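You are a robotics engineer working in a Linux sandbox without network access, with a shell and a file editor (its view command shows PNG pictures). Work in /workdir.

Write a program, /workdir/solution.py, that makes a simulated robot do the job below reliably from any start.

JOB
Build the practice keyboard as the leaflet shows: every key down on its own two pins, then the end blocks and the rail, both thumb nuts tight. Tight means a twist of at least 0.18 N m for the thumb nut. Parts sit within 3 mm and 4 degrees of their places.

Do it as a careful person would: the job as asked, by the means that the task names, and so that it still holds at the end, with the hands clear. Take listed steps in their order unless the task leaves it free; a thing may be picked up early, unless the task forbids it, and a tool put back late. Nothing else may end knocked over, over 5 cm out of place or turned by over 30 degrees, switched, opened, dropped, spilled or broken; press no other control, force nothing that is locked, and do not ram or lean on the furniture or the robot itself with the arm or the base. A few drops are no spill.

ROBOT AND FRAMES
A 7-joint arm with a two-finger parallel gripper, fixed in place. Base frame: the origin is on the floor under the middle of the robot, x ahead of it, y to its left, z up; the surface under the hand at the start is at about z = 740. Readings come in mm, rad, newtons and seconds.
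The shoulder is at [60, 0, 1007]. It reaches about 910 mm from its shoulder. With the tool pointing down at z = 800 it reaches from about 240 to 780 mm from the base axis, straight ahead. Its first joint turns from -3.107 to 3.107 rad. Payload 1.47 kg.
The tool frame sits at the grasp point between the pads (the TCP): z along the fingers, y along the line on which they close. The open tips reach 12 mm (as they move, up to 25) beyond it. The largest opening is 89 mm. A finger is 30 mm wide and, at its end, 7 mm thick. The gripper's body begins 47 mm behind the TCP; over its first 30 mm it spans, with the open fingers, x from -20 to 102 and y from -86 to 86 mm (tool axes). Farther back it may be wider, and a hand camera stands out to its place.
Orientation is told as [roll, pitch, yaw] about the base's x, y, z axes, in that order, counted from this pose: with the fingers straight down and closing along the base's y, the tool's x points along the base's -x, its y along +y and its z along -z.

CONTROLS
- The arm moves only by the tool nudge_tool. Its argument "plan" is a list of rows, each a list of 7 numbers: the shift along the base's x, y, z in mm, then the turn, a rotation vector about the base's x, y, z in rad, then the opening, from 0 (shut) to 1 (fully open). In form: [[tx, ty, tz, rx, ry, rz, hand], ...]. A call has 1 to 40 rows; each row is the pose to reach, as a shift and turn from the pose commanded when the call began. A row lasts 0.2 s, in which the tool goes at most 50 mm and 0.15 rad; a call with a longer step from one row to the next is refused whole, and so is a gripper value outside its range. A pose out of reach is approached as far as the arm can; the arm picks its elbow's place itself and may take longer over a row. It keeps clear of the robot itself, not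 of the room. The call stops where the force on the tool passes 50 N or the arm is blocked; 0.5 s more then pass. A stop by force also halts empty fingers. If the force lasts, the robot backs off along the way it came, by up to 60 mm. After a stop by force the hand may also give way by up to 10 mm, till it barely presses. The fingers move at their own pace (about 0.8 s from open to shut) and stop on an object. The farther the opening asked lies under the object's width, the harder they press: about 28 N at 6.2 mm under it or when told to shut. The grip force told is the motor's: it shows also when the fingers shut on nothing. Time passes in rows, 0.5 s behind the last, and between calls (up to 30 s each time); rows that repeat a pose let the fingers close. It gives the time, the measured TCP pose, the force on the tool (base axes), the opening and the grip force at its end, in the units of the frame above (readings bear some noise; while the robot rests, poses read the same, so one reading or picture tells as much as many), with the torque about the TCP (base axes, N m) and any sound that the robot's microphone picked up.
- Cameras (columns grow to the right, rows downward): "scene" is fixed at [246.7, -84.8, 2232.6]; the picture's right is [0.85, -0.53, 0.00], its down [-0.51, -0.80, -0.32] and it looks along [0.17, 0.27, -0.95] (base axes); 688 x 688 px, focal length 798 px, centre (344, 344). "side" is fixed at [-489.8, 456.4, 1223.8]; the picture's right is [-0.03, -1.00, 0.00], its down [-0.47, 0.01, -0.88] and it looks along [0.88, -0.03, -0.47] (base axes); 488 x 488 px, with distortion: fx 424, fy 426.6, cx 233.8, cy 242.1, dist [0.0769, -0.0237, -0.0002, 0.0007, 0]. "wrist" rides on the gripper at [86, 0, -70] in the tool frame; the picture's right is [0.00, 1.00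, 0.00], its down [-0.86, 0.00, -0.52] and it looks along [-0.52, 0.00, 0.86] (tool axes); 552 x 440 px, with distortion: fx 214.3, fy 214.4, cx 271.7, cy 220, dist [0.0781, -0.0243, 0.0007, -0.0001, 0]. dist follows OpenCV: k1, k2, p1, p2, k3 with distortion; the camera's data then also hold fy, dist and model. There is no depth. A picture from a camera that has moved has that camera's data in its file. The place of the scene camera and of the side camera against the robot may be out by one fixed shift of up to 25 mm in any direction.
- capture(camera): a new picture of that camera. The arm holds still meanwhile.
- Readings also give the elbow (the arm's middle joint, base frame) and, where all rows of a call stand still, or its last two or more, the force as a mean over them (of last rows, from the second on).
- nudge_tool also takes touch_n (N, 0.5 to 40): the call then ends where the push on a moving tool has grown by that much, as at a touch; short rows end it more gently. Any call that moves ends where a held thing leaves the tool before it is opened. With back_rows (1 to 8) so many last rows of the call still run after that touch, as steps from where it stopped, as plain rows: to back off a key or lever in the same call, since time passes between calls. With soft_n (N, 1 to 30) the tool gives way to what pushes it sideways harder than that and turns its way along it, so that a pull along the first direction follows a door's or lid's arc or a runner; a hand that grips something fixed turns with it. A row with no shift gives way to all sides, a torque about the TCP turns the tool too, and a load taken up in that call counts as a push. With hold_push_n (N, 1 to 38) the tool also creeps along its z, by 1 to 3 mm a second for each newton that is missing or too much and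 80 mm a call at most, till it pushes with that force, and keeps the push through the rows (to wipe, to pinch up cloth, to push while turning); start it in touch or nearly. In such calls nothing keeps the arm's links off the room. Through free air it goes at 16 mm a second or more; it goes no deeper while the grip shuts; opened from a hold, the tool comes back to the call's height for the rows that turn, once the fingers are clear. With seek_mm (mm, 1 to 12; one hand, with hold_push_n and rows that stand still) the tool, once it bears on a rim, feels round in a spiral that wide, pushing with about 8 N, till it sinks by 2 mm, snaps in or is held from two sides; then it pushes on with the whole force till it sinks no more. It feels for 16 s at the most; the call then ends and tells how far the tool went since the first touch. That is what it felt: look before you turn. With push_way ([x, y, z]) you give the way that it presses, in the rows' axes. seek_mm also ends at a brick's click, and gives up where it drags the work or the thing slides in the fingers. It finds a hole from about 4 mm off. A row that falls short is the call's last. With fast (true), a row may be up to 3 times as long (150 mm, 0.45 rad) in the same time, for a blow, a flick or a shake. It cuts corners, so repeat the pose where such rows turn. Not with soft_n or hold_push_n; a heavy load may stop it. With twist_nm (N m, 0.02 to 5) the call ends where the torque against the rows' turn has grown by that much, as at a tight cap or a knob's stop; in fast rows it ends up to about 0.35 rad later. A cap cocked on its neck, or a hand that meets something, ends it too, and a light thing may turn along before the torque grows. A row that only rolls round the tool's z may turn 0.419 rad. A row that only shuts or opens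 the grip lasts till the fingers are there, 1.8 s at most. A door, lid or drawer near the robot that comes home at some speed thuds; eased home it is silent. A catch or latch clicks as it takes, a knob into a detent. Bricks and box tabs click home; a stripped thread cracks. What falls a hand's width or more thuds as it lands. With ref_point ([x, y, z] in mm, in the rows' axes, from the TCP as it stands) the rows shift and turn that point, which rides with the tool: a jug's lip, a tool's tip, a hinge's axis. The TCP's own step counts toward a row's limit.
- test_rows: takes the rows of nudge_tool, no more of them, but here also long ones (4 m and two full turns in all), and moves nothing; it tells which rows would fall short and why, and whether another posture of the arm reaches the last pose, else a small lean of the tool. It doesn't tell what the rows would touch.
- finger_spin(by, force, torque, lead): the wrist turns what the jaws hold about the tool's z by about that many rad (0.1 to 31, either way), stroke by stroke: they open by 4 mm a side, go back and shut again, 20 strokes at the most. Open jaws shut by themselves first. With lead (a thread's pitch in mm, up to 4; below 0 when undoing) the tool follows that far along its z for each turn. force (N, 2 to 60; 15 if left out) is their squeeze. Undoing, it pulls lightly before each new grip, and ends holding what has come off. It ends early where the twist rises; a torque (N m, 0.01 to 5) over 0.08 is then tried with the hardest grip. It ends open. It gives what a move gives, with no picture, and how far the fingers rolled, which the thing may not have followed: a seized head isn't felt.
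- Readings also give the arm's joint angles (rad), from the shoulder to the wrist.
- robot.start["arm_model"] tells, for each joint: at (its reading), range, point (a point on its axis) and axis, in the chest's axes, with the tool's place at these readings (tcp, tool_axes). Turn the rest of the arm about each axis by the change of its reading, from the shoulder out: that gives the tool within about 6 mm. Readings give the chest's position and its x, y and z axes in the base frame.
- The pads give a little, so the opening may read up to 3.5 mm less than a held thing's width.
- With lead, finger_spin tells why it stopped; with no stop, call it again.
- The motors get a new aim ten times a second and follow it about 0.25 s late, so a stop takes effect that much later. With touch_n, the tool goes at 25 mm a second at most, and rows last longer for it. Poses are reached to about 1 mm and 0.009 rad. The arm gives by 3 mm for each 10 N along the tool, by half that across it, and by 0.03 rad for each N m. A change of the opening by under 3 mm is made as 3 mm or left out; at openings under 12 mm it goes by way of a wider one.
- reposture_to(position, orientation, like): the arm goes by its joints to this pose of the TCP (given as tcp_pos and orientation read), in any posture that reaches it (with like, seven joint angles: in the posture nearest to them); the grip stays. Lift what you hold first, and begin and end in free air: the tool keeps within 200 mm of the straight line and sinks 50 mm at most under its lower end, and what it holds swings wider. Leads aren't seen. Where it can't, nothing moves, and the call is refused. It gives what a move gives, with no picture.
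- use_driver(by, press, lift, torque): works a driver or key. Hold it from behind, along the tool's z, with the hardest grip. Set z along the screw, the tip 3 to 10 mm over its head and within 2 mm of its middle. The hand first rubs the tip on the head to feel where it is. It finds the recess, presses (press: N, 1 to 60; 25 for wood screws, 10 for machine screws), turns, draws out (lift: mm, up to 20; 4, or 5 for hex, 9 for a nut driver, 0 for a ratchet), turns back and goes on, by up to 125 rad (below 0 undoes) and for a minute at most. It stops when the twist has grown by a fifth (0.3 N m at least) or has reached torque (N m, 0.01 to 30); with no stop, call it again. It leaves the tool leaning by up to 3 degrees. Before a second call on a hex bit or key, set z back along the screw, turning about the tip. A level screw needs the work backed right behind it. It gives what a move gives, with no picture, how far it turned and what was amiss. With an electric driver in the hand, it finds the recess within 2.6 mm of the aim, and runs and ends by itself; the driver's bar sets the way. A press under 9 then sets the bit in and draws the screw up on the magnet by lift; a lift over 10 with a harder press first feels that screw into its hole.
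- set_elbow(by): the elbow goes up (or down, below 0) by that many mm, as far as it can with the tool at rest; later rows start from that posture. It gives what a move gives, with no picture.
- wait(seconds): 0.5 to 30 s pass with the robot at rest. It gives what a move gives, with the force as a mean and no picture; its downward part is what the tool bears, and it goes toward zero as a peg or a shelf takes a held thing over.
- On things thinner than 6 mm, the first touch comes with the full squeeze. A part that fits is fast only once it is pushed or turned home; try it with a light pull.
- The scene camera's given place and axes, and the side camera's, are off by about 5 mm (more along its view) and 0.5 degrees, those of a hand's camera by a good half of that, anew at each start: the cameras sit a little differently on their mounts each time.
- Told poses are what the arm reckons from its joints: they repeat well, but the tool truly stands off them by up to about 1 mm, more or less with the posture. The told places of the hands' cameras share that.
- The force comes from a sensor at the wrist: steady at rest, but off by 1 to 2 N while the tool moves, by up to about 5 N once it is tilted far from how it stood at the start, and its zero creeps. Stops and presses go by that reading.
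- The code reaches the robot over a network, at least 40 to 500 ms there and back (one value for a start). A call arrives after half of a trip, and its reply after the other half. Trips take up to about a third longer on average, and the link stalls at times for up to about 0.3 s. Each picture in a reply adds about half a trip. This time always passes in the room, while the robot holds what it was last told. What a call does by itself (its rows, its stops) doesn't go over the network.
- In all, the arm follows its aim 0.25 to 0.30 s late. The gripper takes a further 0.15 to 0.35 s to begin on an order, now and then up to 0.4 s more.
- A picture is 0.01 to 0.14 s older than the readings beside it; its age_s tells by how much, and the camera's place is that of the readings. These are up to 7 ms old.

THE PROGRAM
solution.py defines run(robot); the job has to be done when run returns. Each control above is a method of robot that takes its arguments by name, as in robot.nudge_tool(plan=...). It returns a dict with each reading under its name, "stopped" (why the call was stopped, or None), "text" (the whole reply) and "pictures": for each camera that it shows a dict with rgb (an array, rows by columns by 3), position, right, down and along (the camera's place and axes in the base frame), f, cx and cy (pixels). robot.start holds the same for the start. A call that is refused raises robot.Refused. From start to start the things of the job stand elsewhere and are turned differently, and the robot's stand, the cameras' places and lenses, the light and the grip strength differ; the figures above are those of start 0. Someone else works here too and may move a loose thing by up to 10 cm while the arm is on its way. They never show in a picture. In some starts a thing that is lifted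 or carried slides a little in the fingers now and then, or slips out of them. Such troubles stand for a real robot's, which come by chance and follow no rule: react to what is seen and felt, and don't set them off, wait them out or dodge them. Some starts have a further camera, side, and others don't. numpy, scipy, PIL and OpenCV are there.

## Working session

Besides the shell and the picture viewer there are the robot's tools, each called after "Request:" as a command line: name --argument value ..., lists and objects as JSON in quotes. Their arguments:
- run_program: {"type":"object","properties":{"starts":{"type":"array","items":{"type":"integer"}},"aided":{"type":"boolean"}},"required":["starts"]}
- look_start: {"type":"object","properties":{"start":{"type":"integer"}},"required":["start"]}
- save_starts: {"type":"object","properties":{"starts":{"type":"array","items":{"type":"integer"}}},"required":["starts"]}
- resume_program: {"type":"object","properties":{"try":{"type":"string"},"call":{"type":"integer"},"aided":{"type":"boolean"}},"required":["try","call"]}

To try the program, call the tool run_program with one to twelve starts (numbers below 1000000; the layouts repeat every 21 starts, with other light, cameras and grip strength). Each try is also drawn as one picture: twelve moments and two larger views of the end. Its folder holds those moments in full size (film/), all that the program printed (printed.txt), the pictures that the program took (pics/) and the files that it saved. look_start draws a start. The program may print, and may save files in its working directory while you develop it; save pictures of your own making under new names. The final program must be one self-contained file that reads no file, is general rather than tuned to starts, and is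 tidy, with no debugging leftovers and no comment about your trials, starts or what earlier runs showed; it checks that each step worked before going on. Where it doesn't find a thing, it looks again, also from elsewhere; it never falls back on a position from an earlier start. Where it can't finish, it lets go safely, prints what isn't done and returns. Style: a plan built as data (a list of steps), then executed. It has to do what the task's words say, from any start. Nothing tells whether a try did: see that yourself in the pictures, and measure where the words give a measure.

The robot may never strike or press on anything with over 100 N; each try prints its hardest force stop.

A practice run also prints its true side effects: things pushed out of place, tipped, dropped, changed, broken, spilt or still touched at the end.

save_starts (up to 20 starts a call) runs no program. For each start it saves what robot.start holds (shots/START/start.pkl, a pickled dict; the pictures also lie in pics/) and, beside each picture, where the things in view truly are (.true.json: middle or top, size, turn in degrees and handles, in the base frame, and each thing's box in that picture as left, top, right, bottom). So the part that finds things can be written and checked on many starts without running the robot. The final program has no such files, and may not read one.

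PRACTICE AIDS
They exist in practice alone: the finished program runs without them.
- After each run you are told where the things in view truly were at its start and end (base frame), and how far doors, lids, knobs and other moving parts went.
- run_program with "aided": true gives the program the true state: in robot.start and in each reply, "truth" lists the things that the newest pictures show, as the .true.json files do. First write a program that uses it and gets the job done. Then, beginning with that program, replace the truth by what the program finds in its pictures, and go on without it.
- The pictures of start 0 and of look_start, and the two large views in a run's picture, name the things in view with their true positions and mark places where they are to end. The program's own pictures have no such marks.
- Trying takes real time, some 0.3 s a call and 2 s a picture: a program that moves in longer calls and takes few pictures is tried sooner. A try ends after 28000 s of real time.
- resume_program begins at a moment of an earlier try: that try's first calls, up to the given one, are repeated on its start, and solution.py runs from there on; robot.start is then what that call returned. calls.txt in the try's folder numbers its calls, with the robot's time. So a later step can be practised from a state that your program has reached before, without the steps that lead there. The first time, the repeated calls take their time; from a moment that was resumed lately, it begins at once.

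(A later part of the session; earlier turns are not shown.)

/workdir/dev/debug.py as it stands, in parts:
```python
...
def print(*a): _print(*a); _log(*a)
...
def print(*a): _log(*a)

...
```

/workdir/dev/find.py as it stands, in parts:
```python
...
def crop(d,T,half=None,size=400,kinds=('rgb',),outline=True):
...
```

Request:
run_program --starts '[336,337,338,339,340,341,342,343,344,354,355,375]'

```text
start 336: the program ran to its end; ended at 1382 s after 595 calls; force stops 0; side effects: none; picture: runs/040_start336/film.png
truly, at the start (base frame, mm): key bed middle [494.0, 298.0, 776.0], turned 48.0 degrees; red dot piano key middle [349.0, 390.0, 750.0], turned 140.0 degrees; orange dot piano key middle [648.0, 130.0, 750.0], turned 47.0 degrees; yellow dot piano key middle [552.0, 26.0, 750.0], turned 39.0 degrees; green dot piano key middle [396.0, 665.0, 750.0], turned -164.0 degrees; blue dot piano key middle [122.0, 333.0, 750.0], turned -133.0 degrees; purple dot piano key middle [619.0, 56.0, 750.0], turned 37.0 degrees; pink dot piano key middle [201.0, 469.0, 750.0], turned -112.0 degrees; wide red dot piano key middle [736.0, 213.0, 750.0], turned 57.0 degrees; black piano key middle [37.0, 533.0, 755.0], turned -9.0 degrees; black piano key middle [331.0, 517.0, 755.0], turned -165.0 degrees; black piano key middle [486.0, -26.0, 755.0], turned 29.0 degrees; black piano key middle [669.0, 182.0, 755.0], turned 40.0 degrees; black piano key middle [865.0, -12.0, 755.0], turned -180.0 degrees; end block middle [237.0, 736.0, 755.0], turned 113.0 degrees; end block middle [805.0, 95.0, 755.0], turned -45.0 degrees
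truly, at the end (base frame, mm): key bed middle [493.0, 298.0, 776.0], turned 47.0 degrees; red dot piano key middle [437.0, 238.0, 772.0], turned 47.0 degrees; orange dot piano key middle [453.0, 255.0, 772.0], turned 47.0 degrees; yellow dot piano key middle [469.0, 272.0, 772.0], turned 47.0 degrees; green dot piano key middle [485.0, 290.0, 772.0], turned 47.0 degrees; blue dot piano key middle [501.0, 307.0, 772.0], turned 47.0 degrees; purple dot piano key middle [517.0, 324.0, 772.0], turned 47.0 degrees; pink dot piano key middle [533.0, 341.0, 772.0], turned 47.0 degrees; wide red dot piano key middle [549.0, 359.0, 772.0], turned 47.0 degrees; black piano key middle [508.0, 353.0, 777.0], turned 48.0 degrees; black piano key middle [444.0, 283.0, 777.0], turned 47.0 degrees; black piano key middle [471.0, 314.0, 777.0], turned 47.0 degrees; black piano key middle [424.0, 262.0, 777.0], turned 47.0 degrees; black piano key middle [489.0, 333.0, 777.0], turned 47.0 degrees; end block middle [568.0, 379.0, 770.0], turned 47.0 degrees; end block middle [419.0, 217.0, 770.0], turned 48.0 degrees
The keyboard is built.

start 337: the program ran to its end; ended at 1307 s after 609 calls; force stops 0; side effects: none; picture: runs/040_start337/film.png
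truly, at the start (base frame, mm): key bed middle [570.0, -8.0, 776.0], turned -92.0 degrees; red dot piano key middle [452.0, 286.0, 750.0], turned 14.0 degrees; orange dot piano key middle [590.0, -314.0, 750.0], turned 2.0 degrees; yellow dot piano key middle [442.0, -274.0, 750.0], turned -12.0 degrees; green dot piano key middle [719.0, 244.0, 750.0], turned -176.0 degrees; blue dot piano key middle [372.0, 338.0, 750.0], turned -1.0 degrees; purple dot piano key middle [461.0, -430.0, 750.0], turned 106.0 degrees; pink dot piano key middle [573.0, 269.0, 750.0], turned -157.0 degrees; wide red dot piano key middle [725.0, -259.0, 750.0], turned -5.0 degrees; black piano key middle [558.0, 534.0, 755.0], turned -106.0 degrees; black piano key middle [719.0, 45.0, 755.0], turned 164.0 degrees; black piano key middle [373.0, -260.0, 755.0], turned -165.0 degrees; black piano key middle [660.0, -251.0, 755.0], turned -11.0 degrees; black piano key middle [541.0, -250.0, 755.0], turned 6.0 degrees; end block middle [520.0, 450.0, 755.0], turned -101.0 degrees; end block middle [672.0, -490.0, 755.0], turned 116.0 degrees
truly, at the end (base frame, mm): key bed middle [570.0, -8.0, 776.0], turned -92.0 degrees; red dot piano key middle [574.0, 75.0, 772.0], turned -92.0 degrees; orange dot piano key middle [572.0, 51.0, 772.0], turned -93.0 degrees; yellow dot piano key middle [572.0, 27.0, 772.0], turned -93.0 degrees; green dot piano key middle [570.0, 4.0, 772.0], turned -93.0 degrees; blue dot piano key middle [569.0, -20.0, 772.0], turned -93.0 degrees; purple dot piano key middle [568.0, -43.0, 772.0], turned -93.0 degrees; pink dot piano key middle [568.0, -67.0, 772.0], turned -93.0 degrees; wide red dot piano key middle [566.0, -90.0, 772.0], turned -93.0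 degrees; black piano key middle [594.0, -59.0, 777.0], turned -93.0 degrees; black piano key middle [600.0, 64.0, 777.0], turned -92.0 degrees; black piano key middle [595.0, -32.0, 777.0], turned -92.0 degrees; black piano key middle [596.0, -6.0, 777.0], turned -93.0 degrees; black piano key middle [598.0, 35.0, 777.0], turned -93.0 degrees; end block middle [575.0, 103.0, 770.0], turned -92.0 degrees; end block middle [565.0, -118.0, 770.0], turned -93.0 degrees
rail: a move was stopped: stopped in row 5: the held thing left the tool; the commanded pose is now the measured one
The keyboard is built.

start 338: the program ran to its end; ended at 1277 s after 589 calls; force stops 0; side effects: none; picture: runs/040_start338/film.png
truly, at the start (base frame, mm): key bed middle [536.0, 87.0, 776.0], turned -86.0 degrees; red dot piano key middle [472.0, 382.0, 750.0], turned -171.0 degrees; orange dot piano key middle [590.0, -166.0, 750.0], turned 0.0 degrees; yellow dot piano key middle [456.0, -165.0, 750.0], turned 2.0 degrees; green dot piano key middle [514.0, 544.0, 750.0], turned 89.0 degrees; blue dot piano key middle [379.0, 308.0, 750.0], turned 2.0 degrees; purple dot piano key middle [501.0, -196.0, 750.0], turned 1.0 degrees; pink dot piano key middle [557.0, 408.0, 750.0], turned 171.0 degrees; wide red dot piano key middle [736.0, -203.0, 750.0], turned 93.0 degrees; black piano key middle [518.0, 252.0, 755.0], turned -90.0 degrees; black piano key middle [712.0, 303.0, 755.0], turned 168.0 degrees; black piano key middle [392.0, -320.0, 755.0], turned -158.0 degrees; black piano key middle [730.0, -47.0, 755.0], turned 0.0 degrees; black piano key middle [543.0, -139.0, 755.0], turned -4.0 degrees; end block middle [739.0, 545.0, 755.0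], turned -111.0 degrees; end block middle [675.0, -412.0, 755.0], turned -87.0 degrees
truly, at the end (base frame, mm): key bed middle [535.0, 86.0, 776.0], turned -86.0 degrees; red dot piano key middle [530.0, 168.0, 772.0], turned -86.0 degrees; orange dot piano key middle [531.0, 145.0, 772.0], turned -86.0 degrees; yellow dot piano key middle [533.0, 122.0, 772.0], turned -86.0 degrees; green dot piano key middle [535.0, 98.0, 772.0], turned -86.0 degrees; blue dot piano key middle [536.0, 75.0, 772.0], turned -86.0 degrees; purple dot piano key middle [538.0, 51.0, 772.0], turned -86.0 degrees; pink dot piano key middle [540.0, 28.0, 772.0], turned -86.0 degrees; wide red dot piano key middle [541.0, 4.0, 772.0], turned -86.0 degrees; black piano key middle [557.0, 161.0, 777.0], turned -86.0 degrees; black piano key middle [563.0, 65.0, 777.0], turned -86.0 degrees; black piano key middle [565.0, 38.0, 777.0], turned -86.0 degrees; black piano key middle [562.0, 92.0, 777.0], turned -86.0 degrees; black piano key middle [559.0, 133.0, 777.0], turned -86.0 degrees; end block middle [528.0, 197.0, 770.0], turned -86.0 degrees; end block middle [543.0, -24.0, 770.0], turned -86.0 degrees
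The keyboard is built.

start 339: the program ran to its end; ended at 1398 s after 594 calls; force stops 0; side effects: none; picture: runs/040_start339/film.png
truly, at the start (base frame, mm): key bed middle [428.0, 345.0, 776.0], turned -52.0 degrees; red dot piano key middle [142.0, 491.0, 750.0], turned -135.0 degrees; orange dot piano key middle [611.0, 148.0, 750.0], turned 51.0 degrees; yellow dot piano key middle [519.0, 27.0, 750.0], turned 55.0 degrees; green dot piano key middle [258.0, 696.0, 750.0], turned 141.0 degrees; blue dot piano key middle [70.0, 384.0, 750.0], turned -140.0 degrees; purple dot piano key middle [547.0, 87.0, 750.0], turned 49.0 degrees; pink dot piano key middle [195.0, 521.0, 750.0], turned -134.0 degrees; wide red dot piano key middle [709.0, 239.0, 750.0], turned 40.0 degrees; black piano key middle [120.0, 442.0, 755.0], turned -125.0 degrees; black piano key middle [342.0, 582.0, 755.0], turned 62.0 degrees; black piano key middle [429.0, 13.0, 755.0], turned 45.0 degrees; black piano key middle [649.0, 203.0, 755.0], turned 61.0 degrees; black piano key middle [554.0, 143.0, 755.0], turned 45.0 degrees; end block middle [84.0, 706.0, 755.0], turned -161.0 degrees; end block middle [731.0, -30.0, 755.0], turned -154.0 degrees
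truly, at the end (base frame, mm): key bed middle [428.0, 345.0, 776.0], turned -53.0 degrees; red dot piano key middle [378.0, 411.0, 772.0], turned -53.0 degrees; orange dot piano key middle [392.0, 392.0, 772.0], turned -53.0 degrees; yellow dot piano key middle [406.0, 374.0, 772.0], turned -52.0 degrees; green dot piano key middle [421.0, 355.0, 772.0], turned -53.0 degrees; blue dot piano key middle [435.0, 336.0, 772.0], turned -53.0 degrees; purple dot piano key middle [449.0, 317.0, 772.0], turned -53.0 degrees; pink dot piano key middle [464.0, 299.0, 772.0], turned -53.0 degrees; wide red dot piano key middle [478.0, 280.0, 772.0], turned -53.0 degrees; black piano key middle [463.0, 343.0, 777.0], turned -53.0 degrees; black piano key middle [422.0, 397.0, 777.0], turned -53.0 degrees; black piano key middle [479.0, 322.0, 777.0], turned -53.0 degrees; black piano key middle [447.0, 364.0, 777.0], turned -53.0 degrees; black piano key middle [405.0, 419.0, 777.0], turned -53.0 degrees; end block middle [495.0, 258.0, 770.0], turned -53.0 degrees; end block middle [360.0, 433.0, 770.0], turned -53.0 degrees
The keyboard is built.

start 340: the program ran to its end; ended at 1649 s after 681 calls; force stops 0; side effects: none; picture: runs/040_start340/film.png
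truly, at the start (base frame, mm): key bed middle [407.0, 407.0, 776.0], turned -45.0 degrees; red dot piano key middle [178.0, 538.0, 750.0], turned -147.0 degrees; orange dot piano key middle [735.0, 217.0, 750.0], turned -49.0 degrees; yellow dot piano key middle [393.0, 204.0, 750.0], turned 42.0 degrees; green dot piano key middle [131.0, 455.0, 750.0], turned -122.0 degrees; blue dot piano key middle [46.0, 431.0, 750.0], turned 50.0 degrees; purple dot piano key middle [556.0, 148.0, 750.0], turned 53.0 degrees; pink dot piano key middle [254.0, 618.0, 750.0], turned 38.0 degrees; wide red dot piano key middle [524.0, 519.0, 750.0], turned -132.0 degrees; black piano key middle [179.0, 732.0, 755.0], turned 121.0 degrees; black piano key middle [315.0, 726.0, 755.0], turned -52.0 degrees; black piano key middle [238.0, 235.0, 755.0], turned 45.0 degrees; black piano key middle [684.0, 284.0, 755.0], turned 124.0 degrees; black piano key middle [568.0, 232.0, 755.0], turned 37.0 degrees; end block middle [90.0, 805.0, 755.0], turned -14.0 degrees; end block middle [813.0, 192.0, 755.0], turned -55.0 degrees
truly, at the end (base frame, mm): key bed middle [407.0, 407.0, 776.0], turned -45.0 degrees; red dot piano key middle [349.0, 465.0, 772.0], turned -45.0 degrees; orange dot piano key middle [365.0, 449.0, 772.0], turned -45.0 degrees; yellow dot piano key middle [382.0, 432.0, 772.0], turned -45.0 degrees; green dot piano key middle [399.0, 415.0, 772.0], turned -45.0 degrees; blue dot piano key middle [415.0, 399.0, 772.0], turned -45.0 degrees; purple dot piano key middle [432.0, 382.0, 772.0], turned -45.0 degrees; pink dot piano key middle [449.0, 365.0, 772.0], turned -45.0 degrees; wide red dot piano key middle [465.0, 349.0, 772.0], turned -45.0 degrees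; black piano key middle [461.0, 390.0, 777.0], turned -45.0 degrees; black piano key middle [442.0, 409.0, 777.0], turned -45.0 degrees; black piano key middle [394.0, 457.0, 777.0], turned -45.0 degrees; black piano key middle [423.0, 428.0, 777.0], turned -45.0 degrees; black piano key middle [374.0, 477.0, 777.0], turned -45.0 degrees; end block middle [484.0, 328.0, 770.0], turned -45.0 degrees; end block middle [329.0, 485.0, 770.0], turned -45.0 degrees
left end block: a move was stopped: stopped in row 4: the held thing left the tool; the commanded pose is now the measured one
rail: it is no longer where it was seen
rail: a move was stopped: stopped in row 4: the held thing left the tool; the commanded pose is now the measured one
The keyboard is built.

start 341: the program ran to its end; ended at 1321 s after 585 calls; force stops 0; side effects: none; picture: runs/040_start341/film.png
truly, at the start (base frame, mm): key bed middle [500.0, 115.0, 776.0], turned -97.0 degrees; red dot piano key middle [404.0, 415.0, 750.0], turned 177.0 degrees; orange dot piano key middle [518.0, -178.0, 750.0], turned -3.0 degrees; yellow dot piano key middle [371.0, -209.0, 750.0], turned -13.0 degrees; green dot piano key middle [642.0, 440.0, 750.0], turned -84.0 degrees; blue dot piano key middle [292.0, 376.0, 750.0], turned 0.0 degrees; purple dot piano key middle [273.0, -189.0, 750.0], turned 163.0 degrees; pink dot piano key middle [470.0, 376.0, 750.0], turned 178.0 degrees; wide red dot piano key middle [651.0, -281.0, 750.0], turned -177.0 degrees; black piano key middle [345.0, 345.0, 755.0], turned -169.0 degrees; black piano key middle [517.0, 355.0, 755.0], turned -176.0 degrees; black piano key middle [345.0, -59.0, 755.0], turned -95.0 degrees; black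 piano key middle [664.0, -53.0, 755.0], turned 176.0 degrees; black piano key middle [445.0, -152.0, 755.0], turned -3.0 degrees; end block middle [567.0, 610.0, 755.0], turned -123.0 degrees; end block middle [522.0, -399.0, 755.0], turned 138.0 degrees
truly, at the end (base frame, mm): key bed middle [500.0, 114.0, 776.0], turned -97.0 degrees; red dot piano key middle [511.0, 196.0, 772.0], turned -97.0 degrees; orange dot piano key middle [508.0, 173.0, 772.0], turned -98.0 degrees; yellow dot piano key middle [505.0, 149.0, 772.0], turned -97.0 degrees; green dot piano key middle [502.0, 126.0, 772.0], turned -97.0 degrees; blue dot piano key middle [499.0, 103.0, 772.0], turned -98.0 degrees; purple dot piano key middle [496.0, 79.0, 772.0], turned -97.0 degrees; pink dot piano key middle [493.0, 56.0, 772.0], turned -97.0 degrees; wide red dot piano key middle [490.0, 32.0, 772.0], turned -97.0 degrees; black piano key middle [520.0, 61.0, 777.0], turned -97.0 degrees; black piano key middle [527.0, 114.0, 777.0], turned -97.0 degrees; black piano key middle [536.0, 183.0, 777.0], turned -97.0 degrees; black piano key middle [532.0, 155.0, 777.0], turned -97.0 degrees; black piano key middle [523.0, 88.0, 777.0], turned -97.0 degrees; end block middle [514.0, 223.0, 770.0], turned -97.0 degrees; end block middle [486.0, 5.0, 770.0], turned -98.0 degrees
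key F: the grip is 22 mm wide instead of 12
The keyboard is built.

start 342: the program ran to its end; ended at 1540 s after 605 calls; force stops 0; side effects: none; picture: runs/040_start342/film.png
truly, at the start (base frame, mm): key bed middle [413.0, 438.0, 776.0], turned -45.0 degrees; red dot piano key middle [208.0, 588.0, 750.0], turned -157.0 degrees; orange dot piano key middle [589.0, 271.0, 750.0], turned 44.0 degrees; yellow dot piano key middle [283.0, 225.0, 750.0], turned 51.0 degrees; green dot piano key middle [246.0, 682.0, 750.0], turned -135.0 degrees; blue dot piano key middle [20.0, 535.0, 750.0], turned 26.0 degrees; purple dot piano key middle [762.0, 35.0, 750.0], turned -99.0 degrees; pink dot piano key middle [77.0, 695.0, 750.0], turned 139.0 degrees; wide red dot piano key middle [680.0, 300.0, 750.0], turned 43.0 degrees; black piano key middle [132.0, 441.0, 755.0], turned 152.0 degrees; black piano key middle [294.0, 759.0, 755.0], turned -135.0 degrees; black piano key middle [478.0, 89.0, 755.0], turned 49.0 degrees; black piano key middle [562.0, 216.0, 755.0], turned 64.0 degrees; black piano key middle [487.0, 199.0, 755.0], turned 58.0 degrees; end block middle [3.0, 739.0, 755.0], turned -41.0 degrees; end block middle [873.0, 166.0, 755.0], turned -154.0 degrees
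truly, at the end (base frame, mm): key bed middle [412.0, 438.0, 776.0], turned -45.0 degrees; red dot piano key middle [355.0, 496.0, 772.0], turned -46.0 degrees; orange dot piano key middle [372.0, 480.0, 772.0], turned -46.0 degrees; yellow dot piano key middle [388.0, 463.0, 772.0], turned -45.0 degrees; green dot piano key middle [405.0, 446.0, 772.0], turned -46.0 degrees; blue dot piano key middle [421.0, 429.0, 772.0], turned -46.0 degrees; purple dot piano key middle [437.0, 413.0, 772.0], turned -46.0 degrees; pink dot piano key middle [454.0, 396.0, 772.0], turned -45.0 degrees; wide red dot piano key middle [471.0, 379.0, 772.0], turned -45.0 degrees; black piano key middle [429.0, 459.0, 777.0], turned -46.0 degrees; black piano key middle [448.0, 440.0, 777.0], turned -46.0 degrees; black piano key middle [467.0, 421.0, 777.0], turned -46.0 degrees; black piano key middle [400.0, 488.0, 777.0], turned -45.0 degrees; black piano key middle [380.0, 508.0, 777.0], turned -46.0 degrees; end block middle [335.0, 517.0, 770.0], turned -45.0 degrees; end block middle [490.0, 360.0, 770.0], turned -45.0 degrees
The keyboard is built.

start 343: the program ran to its end; ended at 1577 s after 567 calls; force stops 0; side effects: none; picture: runs/040_start343/film.png
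truly, at the start (base frame, mm): key bed middle [460.0, 56.0, 776.0], turned -87.0 degrees; red dot piano key middle [395.0, 332.0, 750.0], turned 178.0 degrees; orange dot piano key middle [495.0, -223.0, 750.0], turned -1.0 degrees; yellow dot piano key middle [333.0, -233.0, 750.0], turned 1.0 degrees; green dot piano key middle [679.0, 326.0, 750.0], turned -103.0 degrees; blue dot piano key middle [279.0, 392.0, 750.0], turned -177.0 degrees; purple dot piano key middle [399.0, -197.0, 750.0], turned 6.0 degrees; pink dot piano key middle [473.0, 304.0, 750.0], turned 163.0 degrees; wide red dot piano key middle [561.0, -372.0, 750.0], turned -97.0 degrees; black piano key middle [354.0, 279.0, 755.0], turned 175.0 degrees; black piano key middle [630.0, 204.0, 755.0], turned -177.0 degrees; black piano key middle [261.0, -233.0, 755.0], turned 0.0 degrees; black piano key middle [627.0, -118.0, 755.0], turned -29.0 degrees; black piano key middle [451.0, -201.0, 755.0], turned -5.0 degrees; end block middle [478.0, 530.0, 755.0], turned -129.0 degrees; end block middle [602.0, -470.0, 755.0], turned 116.0 degrees
truly, at the end (base frame, mm): key bed middle [458.0, 56.0, 776.0], turned -87.0 degrees; red dot piano key middle [454.0, 138.0, 772.0], turned -87.0 degrees; orange dot piano key middle [455.0, 115.0, 772.0], turned -87.0 degrees; yellow dot piano key middle [457.0, 91.0, 772.0], turned -87.0 degrees; green dot piano key middle [458.0, 68.0, 772.0], turned -87.0 degrees; blue dot piano key middle [459.0, 45.0, 772.0], turned -87.0 degrees; purple dot piano key middle [460.0, 21.0, 772.0], turned -87.0 degrees; pink dot piano key middle [462.0, -2.0, 772.0], turned -87.0 degrees; wide red dot piano key middle [463.0, -25.0, 772.0], turned -87.0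 degrees; black piano key middle [485.0, 61.0, 777.0], turned -87.0 degrees; black piano key middle [481.0, 131.0, 777.0], turned -87.0 degrees; black piano key middle [488.0, 8.0, 777.0], turned -87.0 degrees; black piano key middle [482.0, 102.0, 777.0], turned -87.0 degrees; black piano key middle [486.0, 34.0, 777.0], turned -87.0 degrees; end block middle [452.0, 167.0, 770.0], turned -86.0 degrees; end block middle [464.0, -54.0, 770.0], turned -87.0 degrees
The keyboard is built.

start 344: the program ran to its end; ended at 1468 s after 619 calls; force stops 0; side effects: none; picture: runs/040_start344/film.png
truly, at the start (base frame, mm): key bed middle [524.0, 135.0, 776.0], turned -90.0 degrees; red dot piano key middle [465.0, 640.0, 750.0], turned 177.0 degrees; orange dot piano key middle [550.0, -104.0, 750.0], turned 150.0 degrees; yellow dot piano key middle [384.0, -132.0, 750.0], turned 4.0 degrees; green dot piano key middle [628.0, 427.0, 750.0], turned 179.0 degrees; blue dot piano key middle [367.0, 444.0, 750.0], turned 176.0 degrees; purple dot piano key middle [293.0, -112.0, 750.0], turned 179.0 degrees; pink dot piano key middle [300.0, 391.0, 750.0], turned 1.0 degrees; wide red dot piano key middle [646.0, -120.0, 750.0], turned 0.0 degrees; black piano key middle [685.0, 350.0, 755.0], turned -175.0 degrees; black piano key middle [457.0, 473.0, 755.0], turned -132.0 degrees; black piano key middle [337.0, -92.0, 755.0], turned -2.0 degrees; black piano key middle [706.0, -257.0, 755.0], turned -160.0 degrees; black piano key middle [583.0, -304.0, 755.0], turned 63.0 degrees; end block middle [617.0, 651.0, 755.0], turned -9.0 degrees; end block middle [447.0, -273.0, 755.0], turned -9.0 degrees
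truly, at the end (base frame, mm): key bed middle [524.0, 134.0, 776.0], turned -90.0 degrees; red dot piano key middle [524.0, 216.0, 772.0], turned -90.0 degrees; orange dot piano key middle [524.0, 193.0, 772.0], turned -90.0 degrees; yellow dot piano key middle [524.0, 170.0, 772.0], turned -90.0 degrees; green dot piano key middle [524.0, 146.0, 772.0], turned -90.0 degrees; blue dot piano key middle [524.0, 123.0, 772.0], turned -90.0 degrees; purple dot piano key middle [525.0, 99.0, 772.0], turned -90.0 degrees; pink dot piano key middle [525.0, 75.0, 772.0], turned -90.0 degrees; wide red dot piano key middle [525.0, 52.0, 772.0], turned -90.0 degrees; black piano key middle [550.0, 179.0, 777.0], turned -90.0 degrees; black piano key middle [551.0, 138.0, 777.0], turned -90.0 degrees; black piano key middle [551.0, 207.0, 777.0], turned -90.0 degrees; black piano key middle [551.0, 111.0, 777.0], turned -90.0 degrees; black piano key middle [551.0, 84.0, 777.0], turned -90.0 degrees; end block middle [525.0, 24.0, 770.0], turned -90.0 degrees; end block middle [524.0, 244.0, 770.0], turned -90.0 degrees
The keyboard is built.

start 354: the program ran to its end; ended at 1806 s after 676 calls; force stops 0; side effects: none; picture: runs/040_start354/film.png
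truly, at the start (base frame, mm): key bed middle [475.0, 0.0, 776.0], turned -90.0 degrees; red dot piano key middle [398.0, 293.0, 750.0], turned -179.0 degrees; orange dot piano key middle [519.0, -279.0, 750.0], turned 9.0 degrees; yellow dot piano key middle [349.0, -289.0, 750.0], turned -6.0 degrees; green dot piano key middle [638.0, 318.0, 750.0], turned -8.0 degrees; blue dot piano key middle [269.0, 307.0, 750.0], turned -12.0 degrees; purple dot piano key middle [425.0, -276.0, 750.0], turned 8.0 degrees; pink dot piano key middle [449.0, 282.0, 750.0], turned -177.0 degrees; wide red dot piano key middle [591.0, -285.0, 750.0], turned -7.0 degrees; black piano key middle [346.0, 259.0, 755.0], turned 11.0 degrees; black piano key middle [562.0, 337.0, 755.0], turned 158.0 degrees; black piano key middle [281.0, -216.0, 755.0], turned -2.0 degrees; black piano key middle [591.0, -519.0, 755.0], turned -110.0 degrees; black piano key middle [501.0, -155.0, 755.0], turned -89.0 degrees; end block middle [469.0, 479.0, 755.0], turned 103.0 degrees; end block middle [521.0, -426.0, 755.0], turned -94.0 degrees
truly, at the end (base frame, mm): key bed middle [474.0, 0.0, 776.0], turned -90.0 degrees; red dot piano key middle [474.0, 82.0, 772.0], turned -90.0 degrees; orange dot piano key middle [474.0, 58.0, 772.0], turned -90.0 degrees; yellow dot piano key middle [475.0, 35.0, 772.0], turned -90.0 degrees; green dot piano key middle [474.0, 12.0, 772.0], turned -90.0 degrees; blue dot piano key middle [475.0, -12.0, 772.0], turned -90.0 degrees; purple dot piano key middle [475.0, -35.0, 772.0], turned -90.0 degrees; pink dot piano key middle [475.0, -59.0, 772.0], turned -90.0 degrees; wide red dot piano key middle [474.0, -82.0, 772.0], turned -90.0 degrees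; black piano key middle [501.0, 44.0, 777.0], turned -90.0 degrees; black piano key middle [501.0, -24.0, 777.0], turned -90.0 degrees; black piano key middle [500.0, 3.0, 777.0], turned -90.0 degrees; black piano key middle [501.0, -51.0, 777.0], turned -90.0 degrees; black piano key middle [500.0, 73.0, 777.0], turned -90.0 degrees; end block middle [474.0, -110.0, 770.0], turned -90.0 degrees; end block middle [474.0, 109.0, 770.0], turned -90.0 degrees
key E: it is no longer where it was seen
right end block: a move was stopped: stopped in row 4: the held thing left the tool; the commanded pose is now the measured one
The keyboard is built.

start 355: the program ran to its end; ended at 1380 s after 570 calls; force stops 0; side effects: none; picture: runs/040_start355/film.png
truly, at the start (base frame, mm): key bed middle [418.0, 401.0, 776.0], turned -49.0 degrees; red dot piano key middle [164.0, 524.0, 750.0], turned -142.0 degrees; orange dot piano key middle [623.0, 234.0, 750.0], turned 45.0 degrees; yellow dot piano key middle [492.0, 81.0, 750.0], turned -144.0 degrees; green dot piano key middle [304.0, 658.0, 750.0], turned 118.0 degrees; blue dot piano key middle [81.0, 484.0, 750.0], turned 34.0 degrees; purple dot piano key middle [576.0, 116.0, 750.0], turned 50.0 degrees; pink dot piano key middle [248.0, 762.0, 750.0], turned -55.0 degrees; wide red dot piano key middle [693.0, 288.0, 750.0], turned 73.0 degrees; black piano key middle [-44.0, 620.0, 755.0], turned -99.0 degrees; black piano key middle [195.0, 575.0, 755.0], turned -145.0 degrees; black piano key middle [420.0, 70.0, 755.0], turned 51.0 degrees; black piano key middle [767.0, 149.0, 755.0], turned -37.0 degrees; black piano key middle [589.0, 196.0, 755.0], turned 35.0 degrees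; end block middle [118.0, 813.0, 755.0], turned -44.0 degrees; end block middle [720.0, -10.0, 755.0], turned 116.0 degrees
truly, at the end (base frame, mm): key bed middle [418.0, 401.0, 776.0], turned -49.0 degrees; red dot piano key middle [364.0, 463.0, 772.0], turned -49.0 degrees; orange dot piano key middle [380.0, 445.0, 772.0], turned -49.0 degrees; yellow dot piano key middle [395.0, 428.0, 772.0], turned -49.0 degrees; green dot piano key middle [411.0, 410.0, 772.0], turned -49.0 degrees; blue dot piano key middle [426.0, 392.0, 772.0], turned -49.0 degrees; purple dot piano key middle [442.0, 374.0, 772.0], turned -49.0 degrees; pink dot piano key middle [457.0, 357.0, 772.0], turned -49.0 degrees; wide red dot piano key middle [472.0, 339.0, 772.0], turned -49.0 degrees; black piano key middle [471.0, 381.0, 777.0], turned -49.0 degrees; black piano key middle [409.0, 452.0, 777.0], turned -49.0 degrees; black piano key middle [436.0, 421.0, 777.0], turned -49.0 degrees; black piano key middle [454.0, 401.0, 777.0], turned -49.0 degrees; black piano key middle [390.0, 473.0, 777.0], turned -49.0 degrees; end block middle [346.0, 484.0, 770.0], turned -48.0 degrees; end block middle [491.0, 318.0, 770.0], turned -49.0 degrees
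The keyboard is built.

start 375: the program ran to its end; ended at 1835 s after 779 calls; force stops 0; side effects: none; picture: runs/040_start375/film.png
truly, at the start (base frame, mm): key bed middle [475.0, 0.0, 776.0], turned -90.0 degrees; red dot piano key middle [398.0, 293.0, 750.0], turned -179.0 degrees; orange dot piano key middle [518.0, -279.0, 750.0], turned 9.0 degrees; yellow dot piano key middle [349.0, -289.0, 750.0], turned -7.0 degrees; green dot piano key middle [638.0, 318.0, 750.0], turned -8.0 degrees; blue dot piano key middle [269.0, 307.0, 750.0], turned -12.0 degrees; purple dot piano key middle [425.0, -276.0, 750.0], turned 8.0 degrees; pink dot piano key middle [449.0, 281.0, 750.0], turned -177.0 degrees; wide red dot piano key middle [591.0, -285.0, 750.0], turned -7.0 degrees; black piano key middle [346.0, 259.0, 755.0], turned 11.0 degrees; black piano key middle [562.0, 336.0, 755.0], turned 158.0 degrees; black piano key middle [281.0, -216.0, 755.0], turned -2.0 degrees; black piano key middle [590.0, -519.0, 755.0], turned -110.0 degrees; black piano key middle [501.0, -156.0, 755.0], turned -89.0 degrees; end block middle [469.0, 478.0, 755.0], turned 103.0 degrees; end block middle [520.0, -426.0, 755.0], turned -94.0 degrees
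truly, at the end (base frame, mm): key bed middle [473.0, 0.0, 776.0], turned -90.0 degrees; red dot piano key middle [474.0, 82.0, 772.0], turned -90.0 degrees; orange dot piano key middle [473.0, 59.0, 772.0], turned -90.0 degrees; yellow dot piano key middle [474.0, 36.0, 772.0], turned -90.0 degrees; green dot piano key middle [474.0, 12.0, 772.0], turned -90.0 degrees; blue dot piano key middle [474.0, -12.0, 772.0], turned -90.0 degrees; purple dot piano key middle [473.0, -35.0, 772.0], turned -90.0 degrees; pink dot piano key middle [474.0, -59.0, 772.0], turned -90.0 degrees; wide red dot piano key middle [474.0, -82.0, 772.0], turned -90.0 degrees; black piano key middle [500.0, 45.0, 777.0], turned -90.0 degrees; black piano key middle [500.0, -23.0, 777.0], turned -90.0 degrees; black piano key middle [500.0, 3.0, 777.0], turned -90.0 degrees; black piano key middle [500.0, -51.0, 777.0], turned -90.0 degrees; black piano key middle [500.0, 73.0, 777.0], turned -90.0 degrees; end block middle [473.0, -110.0, 770.0], turned -90.0 degrees; end block middle [474.0, 110.0, 770.0], turned -90.0 degrees
key C: a move was stopped: stopped in row 5: the held thing left the tool; the commanded pose is now the measured one
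key E: the way was cut short: stopped in row 11: the held thing left the tool; the commanded pose is now the measured one
key A sharp: a move was stopped: stopped in row 5: the held thing left the tool; the commanded pose is now the measured one
rail: a move was stopped: stopped in row 3: the held thing left the tool; the commanded pose is now the measured one
The keyboard is built.
```

```bash
cd /workdir
python3 - <<'E'
import numpy as np, glob
from PIL import Image, ImageDraw
D={
336:((493,298,47),[(437,238),(453,255),(469,272),(485,290),(501,307),(517,324),(533,341),(549,359)],[(508,353),(444,283),(471,314),(424,262),(489,333)],[(568,379),(419,217)]),
337:((570,-8,-92),[(574,75),(572,51),(572,27),(570,4),(569,-20),(568,-43),(568,-67),(566,-90)],[(594,-59),(600,64),(595,-32),(596,-6),(598,35)],[(575,103),(565,-118)]),
338:((535,86,-86),[(530,168),(531,145),(533,122),(535,98),(536,75),(538,51),(540,28),(541,4)],[(557,161),(563,65),(565,38),(562,92),(559,133)],[(528,197),(543,-24)]),
339:((428,345,-53),[(378,411),(392,392),(406,374),(421,355),(435,336),(449,317),(464,299),(478,280)],[(463,343),(422,397),(479,322),(447,364),(405,419)],[(495,258),(360,433)]),
340:((407,407,-45),[(349,465),(365,449),(382,432),(399,415),(415,399),(432,382),(449,365),(465,349)],[(461,390),(442,409),(394,457),(423,428),(374,477)],[(484,328),(329,485)]),
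341:((500,114,-97),[(511,196),(508,173),(505,149),(502,126),(499,103),(496,79),(493,56),(490,32)],[(520,61),(527,114),(536,183),(532,155),(523,88)],[(514,223),(486,5)]),
342:((412,438,-45),[(355,496),(372,480),(388,463),(405,446),(421,429),(437,413),(454,396),(471,379)],[(429,459),(448,440),(467,421),(400,488),(380,508)],[(335,517),(490,360)]),
343:((458,56,-87),[(454,138),(455,115),(457,91),(458,68),(459,45),(460,21),(462,-2),(463,-25)],[(485,61),(481,131),(488,8),(482,102),(486,34)],[(452,167),(464,-54)]),
344:((524,134,-90),[(524,216),(524,193),(524,170),(524,146),(524,123),(525,99),(525,75),(525,52)],[(550,179),(551,138),(551,207),(551,111),(551,84)],[(525,24),(524,244)]),
354:((474,0,-90),[(474,82),(474,58),(475,35),(474,12),(475,-12),(475,-35),(475,-59),(474,-82)],[(501,44),(501,-24),(500,3),(501,-51),(500,73)],[(474,-110),(474,109)]),
355:((418,401,-49),[(364,463),(380,445),(395,428),(411,410),(426,392),(442,374),(457,357),(472,339)],[(471,381),(409,452),(436,421),(454,401),(390,473)],[(346,484),(491,318)]),
375:((473,0,-90),[(474,82),(473,59),(474,36),(474,12),(474,-12),(473,-35),(474,-59),(474,-82)],[(500,45),(500,-23),(500,3),(500,-51),(500,73)],[(473,-110),(474,110)]),
}
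want=[np.c_[(np.arange(8)-3.5)*23.5,np.zeros(8)],np.c_[[-72.85,-44.65,-3.36,23.5,50.36],np.full(5,26.7)],np.array([[-110.3,0],[110.3,0]])]
W=Image.new('RGB',(6*300,4*240))
for i,(s,(b,*groups)) in enumerate(D.items()):
    a=np.radians(b[2]);R=np.array([[np.cos(a),-np.sin(a)],[np.sin(a),np.cos(a)]])
    out=[]
    for k,(g,w) in enumerate(zip(groups,want)):
        p=(np.array(g)-b[:2])@R
        if k: p=p[np.argsort(p[:,0])]
        out.append(np.linalg.norm(p-w,axis=1).max())
    calls=[l.split() for l in open(f'runs/040_start{s}/calls.txt') if l[0].isdigit()]
    caps=[int(c[0]) for c in calls if c[-1]=='capture']
    spins=[int(c[0]) for c in calls if c[-1]=='finger_spin']
    gap=max(range(1,len(spins)),key=lambda k:spins[k]-spins[k-1])
    nxt=[k for k,c in enumerate(caps) if c>spins[gap-1]][0]
    fs=sorted(glob.glob(f'runs/040_start{s}/pics/*.png'),key=lambda f:int(f.split('/')[-1].split('_')[0]))
    print(s,'worst mm white/black/block',np.round(out,1),'spins',gap,len(spins)-gap)
    for j,f in enumerate((fs[nxt-len(caps)],fs[-1])):
        im=Image.open(f).convert('RGB').crop((126,100,426,340))
        ImageDraw.Draw(im).text((5,5),f'{s} {"LR"[j]}',fill='yellow')
        W.paste(im,(((2*i+j)%6)*300,((2*i+j)//6)*240))
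W.save('pics/final40.png')
E
cat runs/040_start*/printed.txt | grep -cE "left the tool|slipped out"; grep -lE "left the tool|slipped out" runs/040_start*/printed.txt | wc -l; cmp solution.py runs/040_start375/solution.py && echo "same file"; grep -nE "open\(|pickle|imwrite|truth|debug|np\.load|np\.save" solution.py; awk 'length>120' solution.py | wc -l; sed -n 1,18p solution.py; sed -n '2145,$p' solution.py
```

```text
336 worst mm white/black/block [0.9 1.1 1.3] spins 4 4
337 worst mm white/black/block [1.4 1.  1.4] spins 4 4
338 worst mm white/black/block [1.1 1.  1.2] spins 4 4
339 worst mm white/black/block [1.2 1.3 1.6] spins 4 4
340 worst mm white/black/block [0.6 0.6 1.4] spins 4 4
341 worst mm white/black/block [1.1 0.9 0.7] spins 4 4
342 worst mm white/black/block [1.6 0.8 1.4] spins 4 4
343 worst mm white/black/block [1.3 1.1 0.9] spins 4 4
344 worst mm white/black/block [1.  0.8 1. ] spins 4 4
354 worst mm white/black/block [1.  0.8 1.3] spins 6 4
355 worst mm white/black/block [1.  0.6 0.7] spins 4 4
375 worst mm white/black/block [1.3 0.7 1. ] spins 4 4
8
4
same file
0
"""Builds the practice keyboard: white keys, black keys, end blocks, rail, thumb nuts.

The scene camera tells roughly where the parts lie. The wrist camera, calibrated on the
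key bed, measures each part before the grip, in the grip, over its pins and in its seat.
Lengths are in mm, angles in rad, poses are 4 x 4 matrices.
"""
from dataclasses import dataclass, field
from functools import cache, cached_property
from itertools import chain, islice, product

import cv2
import numpy as np
from numpy.linalg import inv, norm
from scipy.optimize import least_squares
from scipy.spatial import Delaunay
from scipy.spatial.transform import Rotation


def key_step(name, shape, x, under_fingers):
    seat = flat(x, REAR_PIN_Y - (shape.half_length - 12), FELT_TOP)
    return Step(f"key {name}", shape, seat, REAR_PIN_TOP, FRONT_PIN_TOP - 4.5, under_fingers)


def make_plan():
    """The leaflet's steps, in its order."""
    keys_top, black_top, blocks_top = FELT_TOP + 20, FELT_TOP + 31.2, BOARD_TOP + END_BLOCK.height
    rail_top = blocks_top + RAIL.height
    white = zip(WHITE_KEYS.values(), WHITE_X)
    black = zip(("C", "D", "F", "G", "A"), BLACK_X)
    sides = (("left", -STUD_X), ("right", STUD_X))
    return [
        *(key_step(key.name, key, x, keys_top if key.name in ("F", "high C") else FELT_TOP) for key, x in white),
        *(key_step(f"{name} sharp", BLACK_KEY, x, keys_top) for name, x in black),
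        *(Step(f"{side} end block", END_BLOCK, flat(x, -0.3, BOARD_TOP), STUD_TOP, DOWEL_TOP - 6, keys_top)
          for side, x in sides),
        Step("rail", RAIL, flat(0, STUD_Y, blocks_top, np.pi / 2), STUD_TOP, STUD_TOP - 16, black_top),
        *(Step(f"{side} thumb nut", THUMB_NUT, flat(x, STUD_Y, rail_top), STUD_TOP, THREAD_TOP + 2.5, rail_top)
          for side, x in sides),
    ]


def run(robot):
    plan = make_plan()
    builder = Builder(robot, plan)
    if builder.persist("survey", builder.survey):
        for step in plan:
            if not builder.persist(step.name, lambda: builder.carry_out(step)):
                break
    builder.withdraw()
    left = [step.name for step in plan if step not in builder.done]
    print("Not done: " + ", ".join(left) if left else "The keyboard is built.")
```

View /workdir/pics/final40.png

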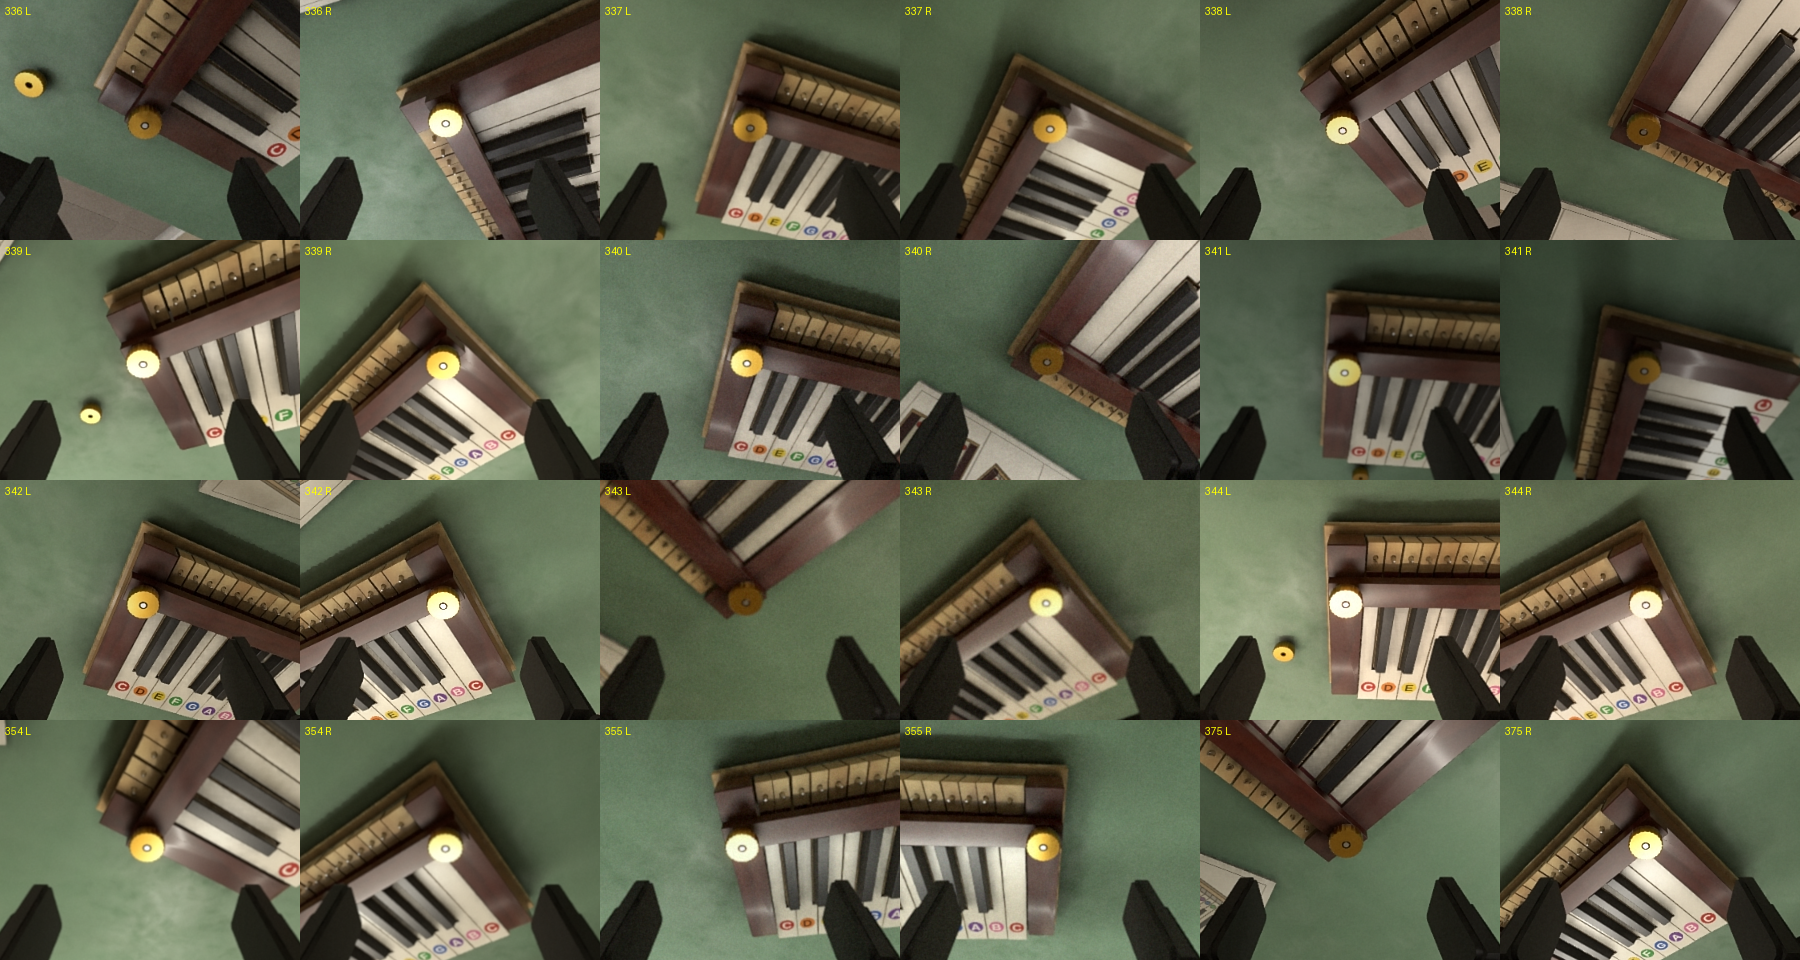

